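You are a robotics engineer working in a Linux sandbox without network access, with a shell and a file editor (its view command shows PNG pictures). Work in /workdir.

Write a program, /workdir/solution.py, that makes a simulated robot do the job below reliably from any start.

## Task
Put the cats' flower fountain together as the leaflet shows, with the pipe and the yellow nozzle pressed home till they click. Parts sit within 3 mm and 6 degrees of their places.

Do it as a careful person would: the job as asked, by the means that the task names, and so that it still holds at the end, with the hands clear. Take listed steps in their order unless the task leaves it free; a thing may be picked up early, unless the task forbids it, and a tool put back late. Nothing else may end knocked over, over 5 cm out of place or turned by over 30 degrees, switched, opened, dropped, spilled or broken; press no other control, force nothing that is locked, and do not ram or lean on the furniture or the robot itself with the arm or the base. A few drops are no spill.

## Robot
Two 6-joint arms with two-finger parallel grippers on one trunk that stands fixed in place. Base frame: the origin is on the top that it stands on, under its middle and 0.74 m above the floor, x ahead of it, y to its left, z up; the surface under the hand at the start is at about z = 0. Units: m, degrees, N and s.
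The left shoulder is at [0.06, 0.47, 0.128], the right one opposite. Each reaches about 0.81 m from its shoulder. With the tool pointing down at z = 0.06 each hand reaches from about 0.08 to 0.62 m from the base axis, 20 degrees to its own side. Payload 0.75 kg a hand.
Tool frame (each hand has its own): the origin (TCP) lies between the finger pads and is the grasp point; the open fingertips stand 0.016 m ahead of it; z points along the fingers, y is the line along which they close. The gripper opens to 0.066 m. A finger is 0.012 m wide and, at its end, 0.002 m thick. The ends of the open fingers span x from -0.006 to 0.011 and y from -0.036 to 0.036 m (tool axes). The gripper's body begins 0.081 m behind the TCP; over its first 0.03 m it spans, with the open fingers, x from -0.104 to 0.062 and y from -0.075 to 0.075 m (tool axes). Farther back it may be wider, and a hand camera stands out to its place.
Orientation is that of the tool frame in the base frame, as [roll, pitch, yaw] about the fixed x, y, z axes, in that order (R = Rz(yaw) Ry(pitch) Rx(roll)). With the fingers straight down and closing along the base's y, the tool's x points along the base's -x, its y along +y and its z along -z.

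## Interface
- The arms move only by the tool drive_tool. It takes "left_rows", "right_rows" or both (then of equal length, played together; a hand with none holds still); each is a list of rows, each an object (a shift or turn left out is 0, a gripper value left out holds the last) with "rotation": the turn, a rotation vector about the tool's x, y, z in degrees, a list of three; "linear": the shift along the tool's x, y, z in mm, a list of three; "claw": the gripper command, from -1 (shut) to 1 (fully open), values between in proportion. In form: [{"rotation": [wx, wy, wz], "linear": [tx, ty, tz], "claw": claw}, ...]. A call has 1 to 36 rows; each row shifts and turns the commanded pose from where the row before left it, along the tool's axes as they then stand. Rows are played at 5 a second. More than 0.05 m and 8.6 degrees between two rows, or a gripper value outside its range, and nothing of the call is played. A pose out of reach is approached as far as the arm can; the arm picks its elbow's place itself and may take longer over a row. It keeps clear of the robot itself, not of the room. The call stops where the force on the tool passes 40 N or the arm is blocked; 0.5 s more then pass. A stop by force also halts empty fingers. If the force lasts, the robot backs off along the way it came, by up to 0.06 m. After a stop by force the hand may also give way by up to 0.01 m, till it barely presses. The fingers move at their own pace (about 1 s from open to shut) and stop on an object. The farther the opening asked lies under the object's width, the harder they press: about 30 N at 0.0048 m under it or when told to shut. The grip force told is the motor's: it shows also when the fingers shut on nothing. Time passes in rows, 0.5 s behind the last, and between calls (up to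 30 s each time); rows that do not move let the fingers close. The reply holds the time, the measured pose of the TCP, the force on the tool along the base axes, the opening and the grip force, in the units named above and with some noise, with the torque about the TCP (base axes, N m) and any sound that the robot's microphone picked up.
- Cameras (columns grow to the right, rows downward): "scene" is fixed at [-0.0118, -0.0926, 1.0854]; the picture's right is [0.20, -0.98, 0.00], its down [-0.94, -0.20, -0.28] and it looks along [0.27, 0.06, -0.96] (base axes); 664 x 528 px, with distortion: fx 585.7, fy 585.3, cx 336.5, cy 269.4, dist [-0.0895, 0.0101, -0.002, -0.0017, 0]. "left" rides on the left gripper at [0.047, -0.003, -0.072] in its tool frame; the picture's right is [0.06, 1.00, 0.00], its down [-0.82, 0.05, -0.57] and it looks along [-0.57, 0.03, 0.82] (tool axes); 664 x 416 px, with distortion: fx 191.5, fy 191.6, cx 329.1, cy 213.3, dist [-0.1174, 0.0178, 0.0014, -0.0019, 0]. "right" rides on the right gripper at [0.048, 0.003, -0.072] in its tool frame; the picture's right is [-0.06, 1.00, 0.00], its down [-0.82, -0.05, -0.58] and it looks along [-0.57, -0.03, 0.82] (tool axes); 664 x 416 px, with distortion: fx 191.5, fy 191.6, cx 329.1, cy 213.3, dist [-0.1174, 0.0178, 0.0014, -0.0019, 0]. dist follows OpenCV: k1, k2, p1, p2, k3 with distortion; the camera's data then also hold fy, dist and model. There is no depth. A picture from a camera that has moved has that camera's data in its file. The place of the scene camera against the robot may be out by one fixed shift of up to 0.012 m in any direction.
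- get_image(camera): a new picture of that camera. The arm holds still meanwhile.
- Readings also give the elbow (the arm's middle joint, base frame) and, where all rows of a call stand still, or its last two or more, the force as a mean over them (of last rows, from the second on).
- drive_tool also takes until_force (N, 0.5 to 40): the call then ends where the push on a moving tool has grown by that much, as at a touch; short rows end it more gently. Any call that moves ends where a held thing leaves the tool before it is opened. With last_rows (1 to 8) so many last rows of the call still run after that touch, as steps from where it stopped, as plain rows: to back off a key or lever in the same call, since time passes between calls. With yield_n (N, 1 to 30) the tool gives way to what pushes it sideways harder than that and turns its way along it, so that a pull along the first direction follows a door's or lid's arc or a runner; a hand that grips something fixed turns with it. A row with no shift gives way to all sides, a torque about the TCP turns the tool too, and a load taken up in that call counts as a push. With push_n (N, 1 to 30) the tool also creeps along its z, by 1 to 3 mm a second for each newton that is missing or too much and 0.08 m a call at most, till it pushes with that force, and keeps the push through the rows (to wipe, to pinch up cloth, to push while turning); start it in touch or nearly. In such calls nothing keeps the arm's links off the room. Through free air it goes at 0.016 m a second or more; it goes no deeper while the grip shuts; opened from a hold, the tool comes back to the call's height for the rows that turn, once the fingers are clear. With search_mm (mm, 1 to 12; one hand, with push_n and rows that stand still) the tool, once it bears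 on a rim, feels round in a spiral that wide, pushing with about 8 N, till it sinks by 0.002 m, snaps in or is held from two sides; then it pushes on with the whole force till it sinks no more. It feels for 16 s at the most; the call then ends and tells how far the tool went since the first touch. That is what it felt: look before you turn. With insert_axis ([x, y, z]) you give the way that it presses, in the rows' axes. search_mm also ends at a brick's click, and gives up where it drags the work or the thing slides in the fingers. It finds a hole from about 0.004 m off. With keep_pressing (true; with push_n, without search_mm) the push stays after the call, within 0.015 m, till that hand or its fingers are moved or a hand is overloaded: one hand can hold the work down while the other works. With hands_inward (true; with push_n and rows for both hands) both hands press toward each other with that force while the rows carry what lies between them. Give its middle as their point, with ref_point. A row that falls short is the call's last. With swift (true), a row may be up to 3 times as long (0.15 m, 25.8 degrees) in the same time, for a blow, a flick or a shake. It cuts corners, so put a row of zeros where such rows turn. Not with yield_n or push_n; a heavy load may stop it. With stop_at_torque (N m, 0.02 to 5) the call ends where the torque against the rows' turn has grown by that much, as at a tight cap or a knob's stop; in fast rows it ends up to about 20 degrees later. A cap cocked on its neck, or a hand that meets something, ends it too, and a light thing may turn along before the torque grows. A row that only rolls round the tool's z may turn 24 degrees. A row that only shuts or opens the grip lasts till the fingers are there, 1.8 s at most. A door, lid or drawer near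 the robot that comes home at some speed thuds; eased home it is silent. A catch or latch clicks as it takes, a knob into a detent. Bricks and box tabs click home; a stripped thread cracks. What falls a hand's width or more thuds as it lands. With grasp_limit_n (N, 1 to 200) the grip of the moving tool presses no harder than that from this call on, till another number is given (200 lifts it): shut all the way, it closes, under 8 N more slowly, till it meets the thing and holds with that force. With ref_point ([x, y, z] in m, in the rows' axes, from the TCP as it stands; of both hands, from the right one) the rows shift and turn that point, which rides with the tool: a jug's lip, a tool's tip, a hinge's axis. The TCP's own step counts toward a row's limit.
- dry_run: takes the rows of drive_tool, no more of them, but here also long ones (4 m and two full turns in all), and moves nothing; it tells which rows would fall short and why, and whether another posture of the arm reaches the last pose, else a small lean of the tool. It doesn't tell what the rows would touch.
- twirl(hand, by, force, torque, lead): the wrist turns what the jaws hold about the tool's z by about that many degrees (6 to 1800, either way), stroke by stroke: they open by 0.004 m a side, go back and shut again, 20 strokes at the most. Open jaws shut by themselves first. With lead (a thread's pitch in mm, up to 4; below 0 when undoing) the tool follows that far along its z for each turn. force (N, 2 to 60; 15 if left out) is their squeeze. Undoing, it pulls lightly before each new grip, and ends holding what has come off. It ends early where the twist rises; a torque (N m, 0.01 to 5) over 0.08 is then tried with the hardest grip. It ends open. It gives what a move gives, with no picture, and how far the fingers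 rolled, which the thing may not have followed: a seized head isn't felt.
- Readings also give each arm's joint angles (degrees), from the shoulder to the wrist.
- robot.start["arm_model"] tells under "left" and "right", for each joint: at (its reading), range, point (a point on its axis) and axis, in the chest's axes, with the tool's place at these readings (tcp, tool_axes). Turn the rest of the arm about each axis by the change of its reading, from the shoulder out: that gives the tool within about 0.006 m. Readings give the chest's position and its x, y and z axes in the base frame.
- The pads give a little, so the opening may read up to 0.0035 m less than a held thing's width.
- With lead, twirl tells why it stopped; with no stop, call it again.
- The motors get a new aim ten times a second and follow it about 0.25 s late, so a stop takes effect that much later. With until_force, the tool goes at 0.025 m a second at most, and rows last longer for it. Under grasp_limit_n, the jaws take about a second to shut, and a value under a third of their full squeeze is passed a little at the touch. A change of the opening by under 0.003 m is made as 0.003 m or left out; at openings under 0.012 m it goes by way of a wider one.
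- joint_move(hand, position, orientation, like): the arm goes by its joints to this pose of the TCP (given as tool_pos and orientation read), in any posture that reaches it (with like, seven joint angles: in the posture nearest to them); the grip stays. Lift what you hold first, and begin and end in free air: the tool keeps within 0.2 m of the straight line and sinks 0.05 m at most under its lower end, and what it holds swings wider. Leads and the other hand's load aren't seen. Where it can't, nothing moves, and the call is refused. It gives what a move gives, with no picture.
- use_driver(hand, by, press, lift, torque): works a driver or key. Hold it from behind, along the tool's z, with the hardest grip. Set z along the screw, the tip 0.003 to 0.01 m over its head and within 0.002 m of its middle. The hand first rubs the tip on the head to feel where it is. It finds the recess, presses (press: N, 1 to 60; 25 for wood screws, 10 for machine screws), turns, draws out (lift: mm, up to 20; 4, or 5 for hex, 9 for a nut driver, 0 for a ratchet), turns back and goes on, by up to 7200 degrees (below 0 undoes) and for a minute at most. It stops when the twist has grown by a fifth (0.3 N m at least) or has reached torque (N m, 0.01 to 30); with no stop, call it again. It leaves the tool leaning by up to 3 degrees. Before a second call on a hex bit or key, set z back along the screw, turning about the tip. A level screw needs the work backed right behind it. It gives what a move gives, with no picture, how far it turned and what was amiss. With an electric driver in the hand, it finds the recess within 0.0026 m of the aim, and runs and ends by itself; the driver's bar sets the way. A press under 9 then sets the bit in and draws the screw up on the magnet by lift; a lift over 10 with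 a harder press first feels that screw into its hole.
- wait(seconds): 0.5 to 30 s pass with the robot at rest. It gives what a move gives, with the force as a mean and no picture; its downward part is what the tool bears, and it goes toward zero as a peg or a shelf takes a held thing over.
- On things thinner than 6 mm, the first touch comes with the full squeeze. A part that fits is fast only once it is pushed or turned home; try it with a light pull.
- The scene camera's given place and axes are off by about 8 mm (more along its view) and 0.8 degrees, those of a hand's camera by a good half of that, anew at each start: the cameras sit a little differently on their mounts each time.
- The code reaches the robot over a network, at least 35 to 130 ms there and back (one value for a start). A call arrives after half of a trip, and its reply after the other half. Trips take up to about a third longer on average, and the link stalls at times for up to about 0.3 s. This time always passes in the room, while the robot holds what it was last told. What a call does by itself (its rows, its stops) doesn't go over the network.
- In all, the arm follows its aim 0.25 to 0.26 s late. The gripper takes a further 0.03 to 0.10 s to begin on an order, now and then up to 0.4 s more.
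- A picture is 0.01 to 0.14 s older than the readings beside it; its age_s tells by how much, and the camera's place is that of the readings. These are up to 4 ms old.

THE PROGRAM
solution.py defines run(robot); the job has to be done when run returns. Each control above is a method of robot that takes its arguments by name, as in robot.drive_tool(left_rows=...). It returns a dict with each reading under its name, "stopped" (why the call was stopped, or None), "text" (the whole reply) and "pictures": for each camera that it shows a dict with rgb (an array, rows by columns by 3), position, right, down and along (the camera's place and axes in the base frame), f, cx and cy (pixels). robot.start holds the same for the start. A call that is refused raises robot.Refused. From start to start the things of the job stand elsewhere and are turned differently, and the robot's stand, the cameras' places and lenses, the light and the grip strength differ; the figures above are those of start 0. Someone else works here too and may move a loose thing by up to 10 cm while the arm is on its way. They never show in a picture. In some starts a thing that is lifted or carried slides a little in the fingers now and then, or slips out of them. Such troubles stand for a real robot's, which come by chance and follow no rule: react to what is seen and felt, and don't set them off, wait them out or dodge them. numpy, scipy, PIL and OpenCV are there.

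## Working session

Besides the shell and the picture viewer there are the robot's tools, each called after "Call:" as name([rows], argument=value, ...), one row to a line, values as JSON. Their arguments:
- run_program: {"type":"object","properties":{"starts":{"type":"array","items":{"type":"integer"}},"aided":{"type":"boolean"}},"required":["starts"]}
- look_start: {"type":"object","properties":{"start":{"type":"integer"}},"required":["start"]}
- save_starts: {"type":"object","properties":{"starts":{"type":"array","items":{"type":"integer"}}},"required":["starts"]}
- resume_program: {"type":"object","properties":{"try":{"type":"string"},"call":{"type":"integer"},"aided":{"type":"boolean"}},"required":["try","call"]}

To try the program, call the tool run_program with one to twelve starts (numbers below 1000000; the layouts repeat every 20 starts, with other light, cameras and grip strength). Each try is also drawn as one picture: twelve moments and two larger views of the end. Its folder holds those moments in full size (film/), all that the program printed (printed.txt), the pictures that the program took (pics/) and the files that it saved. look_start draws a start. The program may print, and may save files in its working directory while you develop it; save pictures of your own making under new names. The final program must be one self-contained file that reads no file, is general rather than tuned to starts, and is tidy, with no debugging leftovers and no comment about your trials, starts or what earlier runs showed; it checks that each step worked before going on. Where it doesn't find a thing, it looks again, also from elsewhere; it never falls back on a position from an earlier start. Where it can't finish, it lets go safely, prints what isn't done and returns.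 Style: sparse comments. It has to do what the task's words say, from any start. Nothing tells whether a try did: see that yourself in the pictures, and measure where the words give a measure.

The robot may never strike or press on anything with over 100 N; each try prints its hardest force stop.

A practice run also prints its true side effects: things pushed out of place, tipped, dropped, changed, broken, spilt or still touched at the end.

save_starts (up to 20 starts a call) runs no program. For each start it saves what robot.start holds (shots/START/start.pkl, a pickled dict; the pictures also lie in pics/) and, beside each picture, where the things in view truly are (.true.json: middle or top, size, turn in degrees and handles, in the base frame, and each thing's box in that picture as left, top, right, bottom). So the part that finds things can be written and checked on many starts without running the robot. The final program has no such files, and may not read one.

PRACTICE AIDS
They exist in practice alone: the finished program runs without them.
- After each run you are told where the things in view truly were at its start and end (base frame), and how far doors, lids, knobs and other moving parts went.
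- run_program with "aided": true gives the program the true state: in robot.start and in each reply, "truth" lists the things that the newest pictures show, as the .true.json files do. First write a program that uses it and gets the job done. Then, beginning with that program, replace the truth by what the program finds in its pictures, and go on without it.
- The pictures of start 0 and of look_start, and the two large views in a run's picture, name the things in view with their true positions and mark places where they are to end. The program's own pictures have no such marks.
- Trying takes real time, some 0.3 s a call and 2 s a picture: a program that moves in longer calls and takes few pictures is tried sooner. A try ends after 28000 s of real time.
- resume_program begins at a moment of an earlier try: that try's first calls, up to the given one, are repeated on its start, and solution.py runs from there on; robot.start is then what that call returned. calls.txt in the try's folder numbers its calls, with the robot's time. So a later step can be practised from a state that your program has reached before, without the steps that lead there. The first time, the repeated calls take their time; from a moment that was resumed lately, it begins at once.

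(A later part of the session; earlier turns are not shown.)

View /tmp/m2.png

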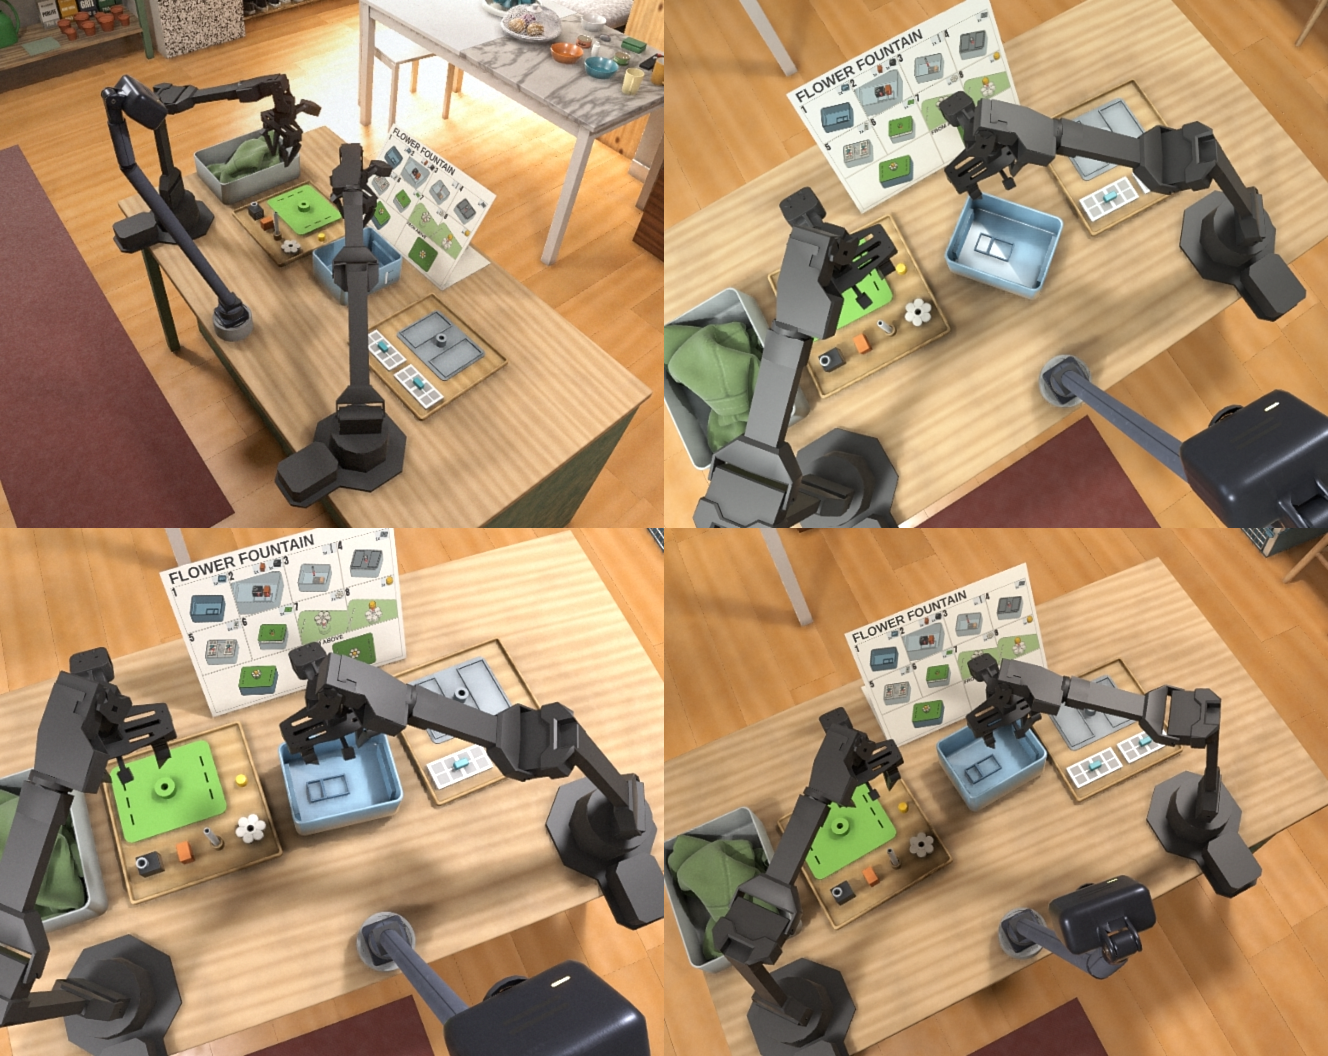

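```bash
mkdir -p /workdir/dev && cd /workdir/dev && cat > base0.py <<'EOF'
import numpy as np, pickle, cv2
from scipy.spatial.transform import Rotation as Rot
DOWN = np.diag([-1.0, 1.0, -1.0])
def Rz(a): return Rot.from_euler('z', a, degrees=True).as_matrix()
def Ry(a): return Rot.from_euler('y', a, degrees=True).as_matrix()
def Rx(a): return Rot.from_euler('x', a, degrees=True).as_matrix()
class X:
    def __init__(s, robot):
        s.r = robot; s.last = robot.start; s.log = []; s.n = 0
    def keep(s, kind, rep, **kw):
        s.last = rep
        s.log.append((kind, kw, {k: v for k, v in rep.items() if k != 'text'}))
        return rep
    def pose(s, h):
        return np.array(s.last[h + '_tool_pos'], float), Rot.from_euler('xyz', s.last[h + '_orientation'], degrees=True).as_matrix()
    def rows(s, p0, R0, p1, R1, step=0.03, turn=7.5):
        rv = Rot.from_matrix(R0.T @ R1).as_rotvec()
        n = int(max(1, np.ceil(np.linalg.norm(p1 - p0) / step), np.ceil(np.degrees(np.linalg.norm(rv)) / turn)))
        out = []
        for i in range(n):
            Ri = R0 @ Rot.from_rotvec(rv * i / n).as_matrix()
            out.append({'rotation': list(np.degrees(rv) / n), 'linear': list(Ri.T @ (p1 - p0) / n * 1000)})
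        return out
    def go(s, h, p, R, **kw):
        p0, R0 = s.pose(h); p = np.array(p, float)
        rep = s.keep('go', s.r.drive_tool(**{h + '_rows': s.rows(p0, R0, p, R)}, **kw), h=h, p=p, R=R)
        p1, R1 = s.pose(h)
        print('go', h, np.round(p, 4), 'err', np.round((p1 - p) * 1000, 1), np.round(Rot.from_matrix(R1 @ R.T).as_rotvec(degrees=True), 1), rep['stopped'], 'F', rep[h + '_force'], 't', rep['time_s'], list(rep.get('pictures', {})))
        return rep
    def pic(s, c):
        return s.keep('pic', s.r.get_image(camera=c), c=c)
    def save(s):
        pickle.dump(s.log, open('log.pkl', 'wb'))
EOF
cat > e1.py <<'EOF'
def run(robot):
    x = X(robot)
    try:
        r = x.go('left', [0.33, 0.38, 0.25], DOWN)
        print(r['text']); print([k for k in r])
        r = x.pic('scene'); print(r['text']); print([k for k in r])
        for y in (-0.17, -0.07, 0.03, 0.11):
            x.go('right', [0.47, y, 0.27], Ry(-35) @ DOWN)
            x.pic('right')
            x.go('right', [0.53, y, 0.25], Ry(-45) @ DOWN)
            x.pic('right')
        x.go('right', [0.33, -0.1, 0.25], DOWN)
        for i in range(4):
            r = x.keep('z', robot.drive_tool(right_rows=[{}]))
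            print(r['right_tool_pos'], r['right_orientation'], r['right_force'])
        for i in range(6):
            r = x.keep('z', robot.drive_tool(right_rows=[{'linear': [1, 0, 0]}]))
            print(r['right_tool_pos'], r['right_orientation'], r['right_force'])
        for i in range(6):
            r = x.keep('z', robot.drive_tool(right_rows=[{'linear': [0, 1, 0]}]))
            print(r['right_tool_pos'], r['right_orientation'], r['right_force'])
        for i in range(6):
            r = x.keep('z', robot.drive_tool(right_rows=[{'linear': [0, 0, -1]}]))
            print(r['right_tool_pos'], r['right_orientation'], r['right_force'])
    finally:
        x.save()
EOF
cat base0.py e1.py > ../solution.py
```

```text
(no output)
```

Call:
run_program(starts=[0], aided=true)

```text
start 0: the program crashed; ended at 1 s after 2 calls; force stops 0; side effects: none; picture: runs/002_start0/film.png
truly, at the start (base frame, m): fountain basin middle [0.378, -0.045, 0.043], turned 136.0 degrees; fountain pump middle [0.248, 0.338, 0.026], turned -88.0 degrees; intake sponge middle [0.25, 0.271, 0.02], turned -88.0 degrees; filter holder middle [0.392, -0.378, 0.019], turned -96.0 degrees; carbon filter middle [0.268, -0.295, 0.017], turned -6.0 degrees; carbon filter middle [0.253, -0.43, 0.017], turned -6.0 degrees; fountain cover middle [0.383, 0.279, 0.019], turned -88.0 degrees; fountain flower middle [0.26, 0.144, 0.014], turned -88.0 degrees; riser pipe middle [0.252, 0.211, 0.054], turned -88.0 degrees; yellow nozzle middle [0.36, 0.138, 0.014], turned -88.0 degrees; flower fountain tray middle [0.336, 0.249, 0.013], turned -88.0 degrees; flower fountain leaflet middle [0.623, -0.028, 0.133], turned -90.0 degrees; green shorts middle [0.364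, 0.562, 0.036], its own corners (two of the hem, then the upper outer ends) [[0.404, 0.61, 0.005], [0.294, 0.591, 0.005], [0.277, 0.613, 0.03], [0.407, 0.653, 0.009]], the middle of its top edge [0.279, 0.57, 0.049], 19% lying open; clothes basket middle [0.355, 0.56, 0.043], turned -90.0 degrees; flower fountain tray middle [0.348, -0.373, 0.008], turned -96.0 degrees
truly, at the end (base frame, m): fountain basin middle [0.378, -0.045, 0.043], turned 136.0 degrees; fountain pump middle [0.248, 0.338, 0.026], turned -88.0 degrees; intake sponge middle [0.25, 0.271, 0.02], turned -88.0 degrees; filter holder middle [0.392, -0.378, 0.019], turned -96.0 degrees; carbon filter middle [0.268, -0.295, 0.017], turned -6.0 degrees; carbon filter middle [0.253, -0.43, 0.017], turned -6.0 degrees; fountain cover middle [0.383, 0.279, 0.019], turned -88.0 degrees; fountain flower middle [0.26, 0.144, 0.014], turned -88.0 degrees; riser pipe middle [0.252, 0.211, 0.054], turned -88.0 degrees; yellow nozzle middle [0.36, 0.138, 0.014], turned -88.0 degrees; flower fountain tray middle [0.336, 0.249, 0.013], turned -88.0 degrees; green shorts middle [0.364, 0.562, 0.036], its own corners (two of the hem, then the upper outer ends) [[0.404, 0.61, 0.005], [0.294, 0.591, 0.005], [0.277, 0.613, 0.03], [0.407, 0.653, 0.009]], the middle of its top edge [0.279, 0.57, 0.049], 19% lying open; clothes basket middle [0.355, 0.56, 0.043], turned -90.0 degrees; flower fountain leaflet middle [0.623, -0.028, 0.133], turned -90.0 degrees; flower fountain tray middle [0.348, -0.373, 0.008], turned -96.0 degrees
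go left [0.33 0.38 0.25] err [ 2.5 -4.1  0. ] [-0.3 -0.1  0.2] None F [5.9, -3.3, 2.2] t 1.4 []
time_s: 1.4
left_tool_pos: [0.3325, 0.3759, 0.25]
left_orientation: [-179.7, 0.1, -179.8]
left_force: [5.9, -3.3, 2.2]
left_wrist_torque: [-0.11, -0.12, 0.11]
left_width: 0.066
left_grasp_force: 0.2
left_joint angles: [18.9, -13.5, 0.0, 100.4, 0.3, 92.9, 19.0]
left_elbow: [0.049, 0.4739, 0.4339]
right_tool_pos: [0.349, -0.0406, 0.2331]
right_orientation: [-178.8, -0.8, -179.4]
right_force: [-6.3, -8.7, -3.5]
right_wrist_torque: [0.06, -0.08, -0.01]
right_width: 0.066
right_grasp_force: 0.1
right_joint angles: [56.0, 45.4, 0.0, 17.5, 0.1, 118.6, 55.5]
right_elbow: [0.203, -0.258, 0.2959]
left joints allow a turn about the tool's z of: [190.0, -150.0]
chest position: [0.0, -0.0, 0.1281]
chest axes: [[1.0, 0.0, 0.0], [0.0, 1.0, 0.0], [0.0, 0.0, 1.0]]
['stopped', 'text', 'time_s', 'left_tool_pos', 'left_orientation', 'left_force', 'left_wrist_torque', 'left_width', 'left_grasp_force', 'left_joint angles', 'left_elbow', 'right_tool_pos', 'right_orientation', 'right_force', 'right_wrist_torque', 'right_width', 'right_grasp_force', 'right_joint angles', 'right_elbow', "left joints allow a turn about the tool's z of", 'chest position', 'chest axes', 'truth', 'pictures']
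taken
['stopped', 'text', 'taken', 'truth', 'pictures']
Traceback (most recent call last):
  File "solution.py", line 41, in run
    x.go('right', [0.47, y, 0.27], Ry(-35) @ DOWN)
    ~~~~^^^^^^^^^^^^^^^^^^^^^^^^^^^^^^^^^^^^^^^^^^
  File "solution.py", line 25, in go
    p0, R0 = s.pose(h); p = np.array(p, float)
             ~~~~~~^^^
  File "solution.py", line 15, in pose
    return np.array(s.last[h + '_tool_pos'], float), Rot.from_euler('xyz', s.last[h + '_orientation'], degrees=True).as_matrix()
                    ~~~~~~^^^^^^^^^^^^^^^^^
KeyError: 'right_tool_pos'
```

```bash
cd /workdir/dev && python3 - <<'EOF'
s=open('base0.py').read()
s=s.replace("        s.last = rep\n","        if 'time_s' in rep: s.last = rep\n")
open('base0.py','w').write(s)
s=open('e1.py').read()
s=s.replace("        print(r['text']); print([k for k in r])\n","").replace("; print(r['text']); print([k for k in r])","")
open('e1.py','w').write(s)
EOF
cat base0.py e1.py > ../solution.py
```

```text
(no output)
```

Call:
run_program(starts=[0], aided=true)

```text
start 0: the program ran to its end; ended at 30 s after 41 calls; force stops 0; side effects: none; picture: runs/003_start0/film.png
truly, at the start (base frame, m): fountain basin middle [0.378, -0.045, 0.043], turned 136.0 degrees; fountain pump middle [0.248, 0.338, 0.026], turned -88.0 degrees; intake sponge middle [0.25, 0.271, 0.02], turned -88.0 degrees; filter holder middle [0.392, -0.378, 0.019], turned -96.0 degrees; carbon filter middle [0.268, -0.295, 0.017], turned -6.0 degrees; carbon filter middle [0.253, -0.43, 0.017], turned -6.0 degrees; fountain cover middle [0.383, 0.279, 0.019], turned -88.0 degrees; fountain flower middle [0.26, 0.144, 0.014], turned -88.0 degrees; riser pipe middle [0.252, 0.211, 0.054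], turned -88.0 degrees; yellow nozzle middle [0.36, 0.138, 0.014], turned -88.0 degrees; flower fountain tray middle [0.336, 0.249, 0.013], turned -88.0 degrees; flower fountain leaflet middle [0.623, -0.028, 0.133], turned -90.0 degrees; green shorts middle [0.364, 0.562, 0.036], its own corners (two of the hem, then the upper outer ends) [[0.404, 0.61, 0.005], [0.294, 0.591, 0.005], [0.277, 0.613, 0.03], [0.407, 0.653, 0.009]], the middle of its top edge [0.279, 0.57, 0.049], 19% lying open; clothes basket middle [0.355, 0.56, 0.043], turned -90.0 degrees; flower fountain tray middle [0.348, -0.373, 0.008], turned -96.0 degrees
truly, at the end (base frame, m): fountain basin middle [0.378, -0.045, 0.043], turned 136.0 degrees; fountain pump middle [0.248, 0.338, 0.026], turned -88.0 degrees; intake sponge middle [0.25, 0.271, 0.02], turned -88.0 degrees; filter holder middle [0.392, -0.378, 0.019], turned -96.0 degrees; carbon filter middle [0.268, -0.295, 0.017], turned -6.0 degrees; carbon filter middle [0.253, -0.43, 0.017], turned -6.0 degrees; fountain cover middle [0.383, 0.279, 0.019], turned -88.0 degrees; fountain flower middle [0.26, 0.144, 0.014], turned -88.0 degrees; riser pipe middle [0.252, 0.211, 0.054], turned -88.0 degrees; yellow nozzle middle [0.36, 0.138, 0.014], turned -88.0 degrees; flower fountain tray middle [0.336, 0.249, 0.013], turned -88.0 degrees; green shorts middle [0.364, 0.562, 0.036], its own corners (two of the hem, then the upper outer ends) [[0.404, 0.61, 0.005], [0.294, 0.591, 0.005], [0.277, 0.613, 0.03], [0.407, 0.653, 0.009]], the middle of its top edge [0.279, 0.57, 0.049], 19% lying open; clothes basket middle [0.355, 0.56, 0.043], turned -90.0 degrees; flower fountain leaflet middle [0.623, -0.028, 0.133], turned -90.0 degrees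; flower fountain tray middle [0.348, -0.373, 0.008], turned -96.0 degrees
go left [0.33 0.38 0.25] err [ 2.5 -4.1  0. ] [-0.3 -0.1  0.2] None F [5.9, -3.3, 2.2] t 1.4 []
go right [ 0.47 -0.17  0.27] err [ 0.1  3.5 -9.2] [ 0.2  1.1 -0.2] None F [8.7, 9.8, 4.9] t 3.4 []
go right [ 0.53 -0.17  0.25] err [-4.3 -1.8 12.9] [ 0.5 -0.8  0.4] None F [-0.3, -0.9, 3.3] t 4.7 []
go right [ 0.47 -0.07  0.27] err [ 0.8 -4.1 -5.4] [-0.2 -0.2 -0.6] None F [-11.4, -14.1, -8.2] t 6.1 []
go right [ 0.53 -0.07  0.25] err [-0.6  3.5 -2.3] [-0.1  0.8  0.3] None F [-12.0, -13.1, -6.7] t 7.4 []
go right [0.47 0.03 0.27] err [ 42.3 -65.9 -14.1] [ 0.  -6.8  0.2] None F [-5.4, -7.7, 0.0] t 8.5 []
go right [0.53 0.03 0.25] err [-17.6 -65.7   5.5] [-0.   3.2  0.1] None F [-4.3, -5.0, -0.1] t 9.3 []
go right [0.47 0.11 0.27] err [  42.5 -145.5  -14.6] [ 0.  -6.8  0.1] None F [-2.3, -3.4, 0.2] t 10.2 []
go right [0.53 0.11 0.25] err [ -17.5 -145.5    5.4] [-0.   3.2  0.1] None F [-1.7, -2.5, 0.1] t 11.1 []
go right [ 0.33 -0.1   0.25] err [-0.2  2.6 -8. ] [-0.2 -0.7  0.8] None F [8.0, 12.0, 5.3] t 13.1 []
[0.3288, -0.0975, 0.2414] [-179.8, 0.5, -179.2] [9.2, 11.8, 5.1]
[0.3287, -0.0976, 0.2415] [-179.8, 0.5, -179.2] [8.7, 10.7, 4.7]
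[0.3287, -0.0977, 0.2415] [-179.8, 0.4, -179.2] [8.1, 11.6, 4.4]
[0.3286, -0.0978, 0.2415] [-179.8, 0.4, -179.2] [8.6, 11.5, 4.9]
[0.3285, -0.098, 0.2419] [-179.8, 0.4, -179.4] [9.5, 13.2, 5.5]
[0.3279, -0.0985, 0.2411] [-179.7, 0.4, -179.6] [10.0, 12.6, 6.2]
[0.3276, -0.0984, 0.2406] [-179.7, 0.4, -179.6] [9.5, 12.4, 5.4]
[0.3272, -0.0982, 0.2405] [-179.7, 0.4, -179.6] [9.2, 11.4, 4.7]
[0.3261, -0.0984, 0.2405] [-179.7, 0.4, -179.6] [10.2, 12.3, 5.1]
[0.3257, -0.0983, 0.2405] [-179.7, 0.4, -179.6] [9.4, 11.9, 4.5]
[0.3247, -0.0976, 0.2408] [-179.7, 0.4, -179.6] [6.1, 5.9, 1.1]
[0.3242, -0.0977, 0.2409] [-179.7, 0.3, -179.7] [2.2, 1.9, -1.2]
[0.3237, -0.0975, 0.241] [-179.7, 0.3, -179.7] [0.1, -1.3, -2.0]
[0.3225, -0.0967, 0.241] [-179.6, 0.3, -179.6] [-4.0, -6.3, -5.8]
[0.3225, -0.0964, 0.2438] [-179.9, 0.5, -179.6] [-5.9, -9.2, -6.1]
[0.3229, -0.0954, 0.2463] [-179.9, 0.5, -179.6] [-8.0, -12.4, -7.6]
[0.3224, -0.0953, 0.2462] [-179.8, 0.4, -179.6] [-6.0, -10.9, -6.4]
[0.3218, -0.0954, 0.2472] [-179.8, 0.4, -179.6] [-7.0, -11.0, -6.4]
[0.322, -0.0949, 0.2501] [-179.9, 0.5, -179.6] [-6.8, -12.3, -7.7]
[0.3218, -0.0954, 0.2508] [-179.9, 0.5, -179.6] [-7.6, -11.4, -7.5]
[0.322, -0.095, 0.2519] [-179.9, 0.4, -179.6] [-7.2, -11.7, -7.5]
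[0.3218, -0.0953, 0.2524] [-179.8, 0.4, -179.6] [-6.6, -11.6, -7.9]
```

```bash
cd /workdir; ls runs/003_start0 runs/003_start0/pics; cat runs/003_start0/calls.txt | head -5 | cut -c1-300; python3 -c "
import cv2,glob,numpy as np
fs=sorted(glob.glob('runs/003_start0/pics/*right.png'))
print(fs)
ims=[cv2.rotate(cv2.imread(f),cv2.ROTATE_180) for f in fs[-8:-2]]
cv2.imwrite('/tmp/a.png',np.vstack([np.hstack(ims[i:i+2]) for i in (0,2,4)]))
"
```

```text
runs/003_start0:
calls.txt
film
film.png
log.pkl
pics
printed.txt
solution.py

runs/003_start0/pics:
000_left.json
000_left.png
000_right.json
000_right.png
000_scene.json
000_scene.png
002_scene.json
002_scene.png
004_right.json
004_right.png
006_right.json
006_right.png
008_right.json
008_right.png
011_right.json
011_right.png
013_right.json
013_right.png
015_right.json
015_right.png
017_right.json
017_right.png
019_right.json
019_right.png
1 1.4 s drive_tool
2 1.4 s get_image
3 3.4 s drive_tool
4 3.5 s get_image
5 4.7 s drive_tool
['runs/003_start0/pics/000_right.png', 'runs/003_start0/pics/004_right.png', 'runs/003_start0/pics/006_right.png', 'runs/003_start0/pics/008_right.png', 'runs/003_start0/pics/011_right.png', 'runs/003_start0/pics/013_right.png', 'runs/003_start0/pics/015_right.png', 'runs/003_start0/pics/017_right.png', 'runs/003_start0/pics/019_right.png']
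```

View /tmp/a.png

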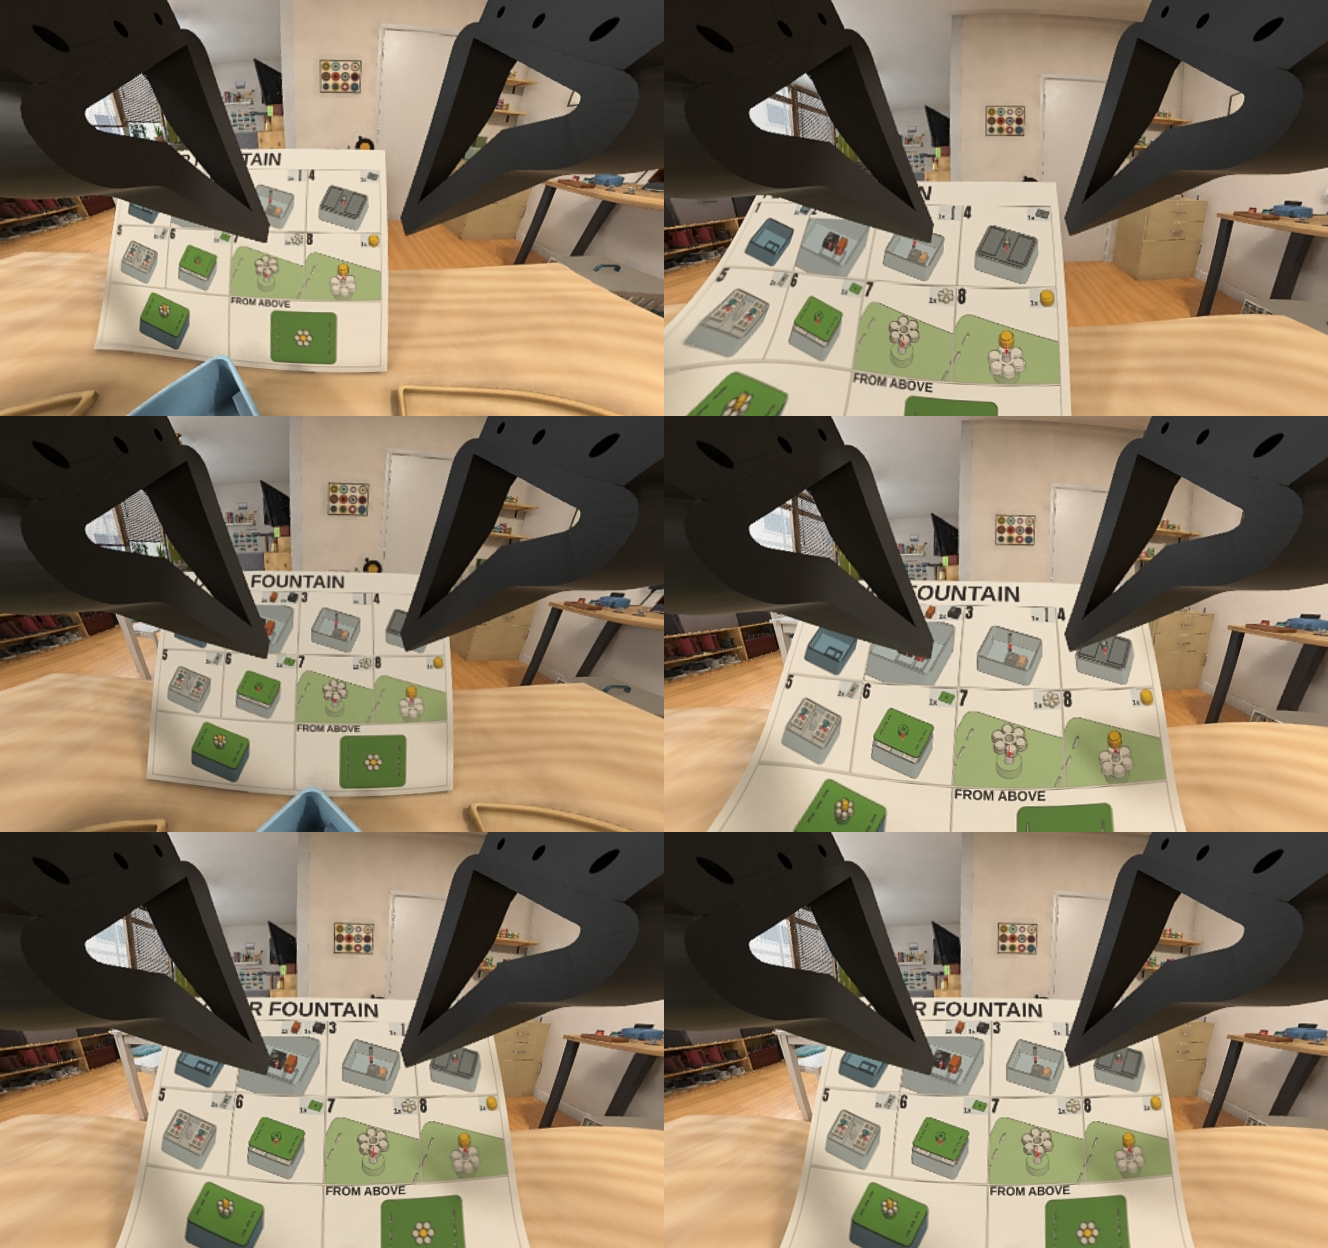

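```bash
cd /workdir/dev && python3 - <<'EOF'
s=open('base0.py').read()
s=s.replace("s.log = []; s.n = 0","s.log = [('start', {}, {k: v for k, v in robot.start.items() if k != 'text'})]; s.n = 0; s.cmd = {h: s.pose(h) for h in ('left', 'right')}")
s=s.replace("p0, R0 = s.pose(h); p = np.array(p, float)","p0, R0 = s.cmd[h]; p = np.array(p, float); s.cmd[h] = (p, R)")
s=s.replace(", list(rep.get('pictures', {})))",")")
open('base0.py','w').write(s)
EOF
cat > e2.py <<'EOF'
def run(robot):
    x = X(robot)
    def look(h, p, yaw=0, pitch=0, roll=0):
        x.go(h, p, Rz(yaw) @ Ry(-pitch) @ Rx(roll) @ DOWN); x.pic(h)
    try:
        x.go('right', [0.33, -0.33, 0.22], DOWN)
        x.go('left', [0.42, 0.15, 0.25], Rz(-20) @ Ry(-40) @ DOWN)
        look('left', [0.56, 0.09, 0.25], -20, 50)
        look('left', [0.585, 0.05, 0.235], -20, 50)
        look('left', [0.585, 0.0, 0.235], -25, 55)
        look('left', [0.55, 0.10, 0.17], -20, 45)
        x.go('left', [0.42, 0.15, 0.25], Rz(-20) @ Ry(-40) @ DOWN)
        look('left', [0.38, 0.28, 0.16])
        look('left', [0.40, 0.28, 0.08])
        look('left', [0.375, 0.14, 0.06])
        x.go('left', [0.33, 0.18, 0.16], DOWN)
        look('left', [0.30, 0.24, 0.14])
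        look('left', [0.265, 0.21, 0.135])
        look('left', [0.265, 0.338, 0.135])
        look('left', [0.26, 0.338, 0.075])
        look('left', [0.23, 0.338, 0.07])
        look('left', [0.20, 0.30, 0.07])
        x.go('left', [0.20, 0.30, 0.15], DOWN)
        x.go('left', [0.265, 0.135, 0.15], DOWN)
        look('left', [0.275, 0.135, 0.06])
        x.go('left', [0.265, 0.135, 0.16], DOWN)
        x.go('left', [0.30, 0.35, 0.2], DOWN)
        look('right', [0.39, -0.378, 0.15])
        look('right', [0.40, -0.378, 0.08])
        look('right', [0.33, -0.378, 0.08])
        look('right', [0.28, -0.295, 0.07])
        look('right', [0.24, -0.295, 0.07])
        x.go('right', [0.28, -0.295, 0.2], DOWN)
        look('right', [0.39, -0.045, 0.17], 0)
        look('right', [0.39, -0.045, 0.17], 46)
        look('right', [0.39, -0.035, 0.11], 46)
        look('right', [0.37, -0.035, 0.07], 46)
        look('right', [0.37, -0.035, 0.14], 46)
        look('right', [0.37, -0.035, 0.14], -44)
        look('right', [0.37, -0.035, 0.08], -44)
        x.go('right', [0.37, -0.035, 0.2], Rz(-44) @ DOWN)
    finally:
        x.save()
EOF
cat base0.py e2.py > ../solution.py
```

```text
(no output)
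```

Call:
run_program(starts=[0], aided=true)

```text
start 0: the program ran to its end; ended at 56 s after 62 calls; force stops 0; side effects: none; picture: runs/004_start0/film.png
truly, at the start (base frame, m): fountain basin middle [0.378, -0.045, 0.043], turned 136.0 degrees; fountain pump middle [0.248, 0.338, 0.026], turned -88.0 degrees; intake sponge middle [0.25, 0.271, 0.02], turned -88.0 degrees; filter holder middle [0.392, -0.378, 0.019], turned -96.0 degrees; carbon filter middle [0.268, -0.295, 0.017], turned -6.0 degrees; carbon filter middle [0.253, -0.43, 0.017], turned -6.0 degrees; fountain cover middle [0.383, 0.279, 0.019], turned -88.0 degrees; fountain flower middle [0.26, 0.144, 0.014], turned -88.0 degrees; riser pipe middle [0.252, 0.211, 0.054], turned -88.0 degrees; yellow nozzle middle [0.36, 0.138, 0.014], turned -88.0 degrees; flower fountain tray middle [0.336, 0.249, 0.013], turned -88.0 degrees; flower fountain leaflet middle [0.623, -0.028, 0.133], turned -90.0 degrees; green shorts middle [0.364, 0.562, 0.036], its own corners (two of the hem, then the upper outer ends) [[0.404, 0.61, 0.005], [0.294, 0.591, 0.005], [0.277, 0.613, 0.03], [0.407, 0.653, 0.009]], the middle of its top edge [0.279, 0.57, 0.049], 19% lying open; clothes basket middle [0.355, 0.56, 0.043], turned -90.0 degrees; flower fountain tray middle [0.348, -0.373, 0.008], turned -96.0 degrees
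truly, at the end (base frame, m): fountain basin middle [0.378, -0.045, 0.043], turned 136.0 degrees; fountain pump middle [0.248, 0.338, 0.026], turned -88.0 degrees; intake sponge middle [0.25, 0.271, 0.02], turned -88.0 degrees; filter holder middle [0.392, -0.378, 0.019], turned -96.0 degrees; carbon filter middle [0.268, -0.295, 0.017], turned -6.0 degrees; carbon filter middle [0.253, -0.43, 0.017], turned -6.0 degrees; fountain cover middle [0.383, 0.279, 0.019], turned -88.0 degrees; fountain flower middle [0.26, 0.144, 0.014], turned -88.0 degrees; riser pipe middle [0.252, 0.211, 0.054], turned -88.0 degrees; yellow nozzle middle [0.36, 0.138, 0.014], turned -88.0 degrees; flower fountain tray middle [0.336, 0.249, 0.013], turned -88.0 degrees; flower fountain leaflet middle [0.623, -0.028, 0.133], turned -90.0 degrees; green shorts middle [0.364, 0.562, 0.036], its own corners (two of the hem, then the upper outer ends) [[0.404, 0.61, 0.005], [0.294, 0.591, 0.005], [0.277, 0.613, 0.03], [0.407, 0.653, 0.009]], the middle of its top edge [0.279, 0.57, 0.049], 19% lying open; clothes basket middle [0.355, 0.56, 0.043], turned -90.0 degrees; flower fountain tray middle [0.348, -0.373, 0.008], turned -96.0 degrees
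] None F [6.4, -5.7, 1.0] t 18.1
go left [0.3  0.24 0.14] err [ 1.8 -4.3 -1.8] [0.3 0.  0.1] None F [5.4, -6.2, 1.4] t 19.3
go left [0.265 0.21  0.135] err [ 2.4 -2.2 -1.4] [ 0.2 -0.2  0.1] None F [4.8, -5.4, 1.3] t 20.4
go left [0.265 0.338 0.135] err [ 2.  -3.3  1. ] [-0.2 -0.4  0.1] None F [5.3, -4.1, 1.2] t 22.0
go left [0.26  0.338 0.075] err [ 3.2 -1.1  3.5] [-0.4 -0.8  0.2] None F [2.1, 1.5, 2.9] t 23.2
go left [0.23  0.338 0.07 ] err [ 3.5 -1.7 -0.9] [-0.2 -0.4  0.2] None F [5.2, -2.6, 0.0] t 24.3
go left [0.2  0.3  0.07] err [ 0.7  2.9 -1.6] [ 0.  -0.3  0.2] None F [-2.5, 4.8, -1.7] t 25.4
go left [0.2  0.3  0.15] err [ 0.6  0.6 -3.6] [0.4 0.  0.2] None F [0.2, 0.1, -4.5] t 26.6
go left [0.265 0.135 0.15 ] err [ 1.1  4.9 -1.2] [ 0.3 -0.3  0.3] None F [-3.6, 7.0, -2.0] t 28.4
go left [0.275 0.135 0.06 ] err [ 0.2 -2.9  4.4] [-0.3 -0.7  0.1] None F [-1.0, -1.6, 3.4] t 29.8
go left [0.265 0.135 0.16 ] err [  2.8   2.5 -11.1] [1.2 0.3 0.3] None F [0.5, -0.1, -4.0] t 31.2
go left [0.3  0.35 0.2 ] err [ 0.9 -1.5 -0.3] [-0.2 -0.3  0.2] None F [5.4, -3.7, 2.9] t 33.4
go right [ 0.39  -0.378  0.15 ] err [-2.4 -0.2  3.1] [ 0.9 -0.6  0. ] None F [0.9, 1.4, 4.6] t 34.7
go right [ 0.4   -0.378  0.08 ] err [0.7 2.8 4.1] [ 0.9 -0.6  0.1] None F [1.3, 1.7, 3.4] t 36.0
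go right [ 0.33  -0.378  0.08 ] err [ 1.8 -1.1 -2.6] [0.7 0.1 0.4] None F [7.4, 0.9, -0.4] t 37.2
go right [ 0.28  -0.295  0.07 ] err [2.  1.4 4.1] [ 0.9 -0.5  0.3] None F [0.9, 0.0, 2.5] t 38.7
go right [ 0.24  -0.295  0.07 ] err [2.8 1.9 0.8] [ 0.6 -0.2  0. ] None F [6.7, 4.8, 0.1] t 39.7
go right [ 0.28  -0.295  0.2  ] err [-3.9 -1.2 -4.1] [ 0.2  0.3 -0.2] None F [-2.9, -1.3, -3.2] t 41.4
go right [ 0.39  -0.045  0.17 ] err [-0.7 -3.1  0.5] [-0.   0.1  0.1] None F [-11.6, -14.3, -6.5] t 44.0
go right [ 0.39  -0.045  0.17 ] err [ 0.7 -2.4  2.2] [ 0.  -0.1 -0.6] None F [-12.1, -15.8, -6.0] t 46.2
go right [ 0.39  -0.035  0.11 ] err [ 2.3 -0.4  8.4] [ 0.6 -0.5  0.2] None F [2.5, 2.3, 2.6] t 47.5
go right [ 0.37  -0.035  0.07 ] err [ 1.1  0.6 -7.3] [-0.8  0.5  0.4] None F [11.9, 13.8, -0.3] t 48.5
go right [ 0.37  -0.035  0.14 ] err [  0.1  -1.1 -12. ] [-1.2  0.9  0.2] None F [-1.1, -1.1, -4.7] t 49.8
go right [ 0.37  -0.035  0.14 ] err [ 0.6  0.1 -8.4] [-0.6  0.5  0.6] None F [6.3, 10.1, -0.3] t 53.0
go right [ 0.37  -0.035  0.08 ] err [1.4 1.8 4.4] [ 0.3 -0.1  0.3] None F [4.3, 5.0, 1.9] t 54.3
go right [ 0.37  -0.035  0.2  ] err [ 0.3 -0.9  2.8] [-0.   0.   0.3] None F [-11.5, -15.8, -7.6] t 56.1
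```

```bash
cd /workdir; cat > dev/mont.py <<'EOF'
import sys,cv2,numpy as np,glob
def mont(ims,cols,out='/tmp/a.png'):
    h=max(i.shape[0] for i in ims); w=max(i.shape[1] for i in ims)
    ims=[cv2.copyMakeBorder(i,0,h-i.shape[0],0,w-i.shape[1],cv2.BORDER_CONSTANT) for i in ims]
    while len(ims)%cols: ims.append(np.zeros_like(ims[0]))
    cv2.imwrite(out,np.vstack([np.hstack(ims[i:i+cols]) for i in range(0,len(ims),cols)]))
def crop(im,box,s):
    x0,y0,x1,y1=box
    return cv2.resize(im[y0:y1,x0:x1],None,fx=s,fy=s,interpolation=cv2.INTER_CUBIC)
EOF
ls runs/004_start0/pics/*.png | xargs -n1 basename | tr '\n' ' '; python3 -c "
import sys; sys.path.insert(0,'dev')
from mont import *
fs=sorted(glob.glob('runs/004_start0/pics/*left.png'))
ims=[cv2.rotate(cv2.imread(f),cv2.ROTATE_180) for f in fs[1:5]]
mont([crop(i,(110,150,550,416),1.6) for i in ims],2)
"
```

```text
000_left.png 000_right.png 000_scene.png 005_left.png 007_left.png 009_left.png 011_left.png 015_left.png 017_left.png 019_left.png 023_left.png 025_left.png 027_left.png 030_left.png 032_left.png 034_left.png 039_left.png 044_right.png 046_right.png 048_right.png 050_right.png 052_right.png 056_right.png 059_right.png 061_right.png 063_right.png 065_right.png 068_right.png 070_right.png 
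```

View /tmp/a.png

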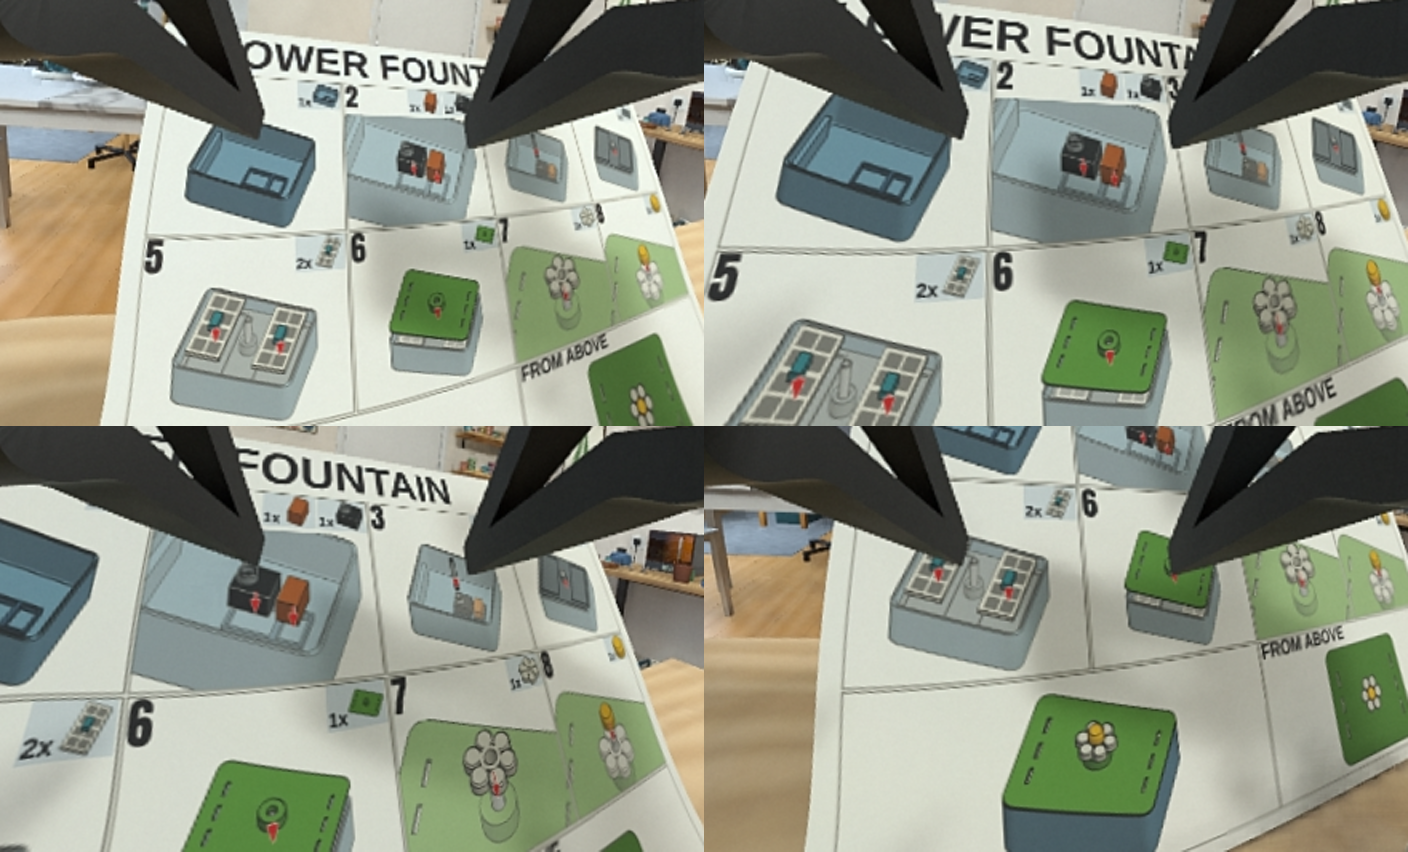

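```bash
cd /workdir; python3 -c "
import sys; sys.path.insert(0,'dev')
from mont import *
P='runs/004_start0/pics/%03d_%s.png'
ims=[cv2.imread(P%(i,'left')) for i in (17,19,25,30,34,39)]
mont([crop(i,(150,0,510,230),2) for i in ims],2)
ims=[cv2.imread(P%(i,'right')) for i in (46,50,59,61,63,70)]
mont([crop(i,(100,0,560,290),1.55) for i in ims],2,'/tmp/b.png')
"
```

```text
(no output)
```

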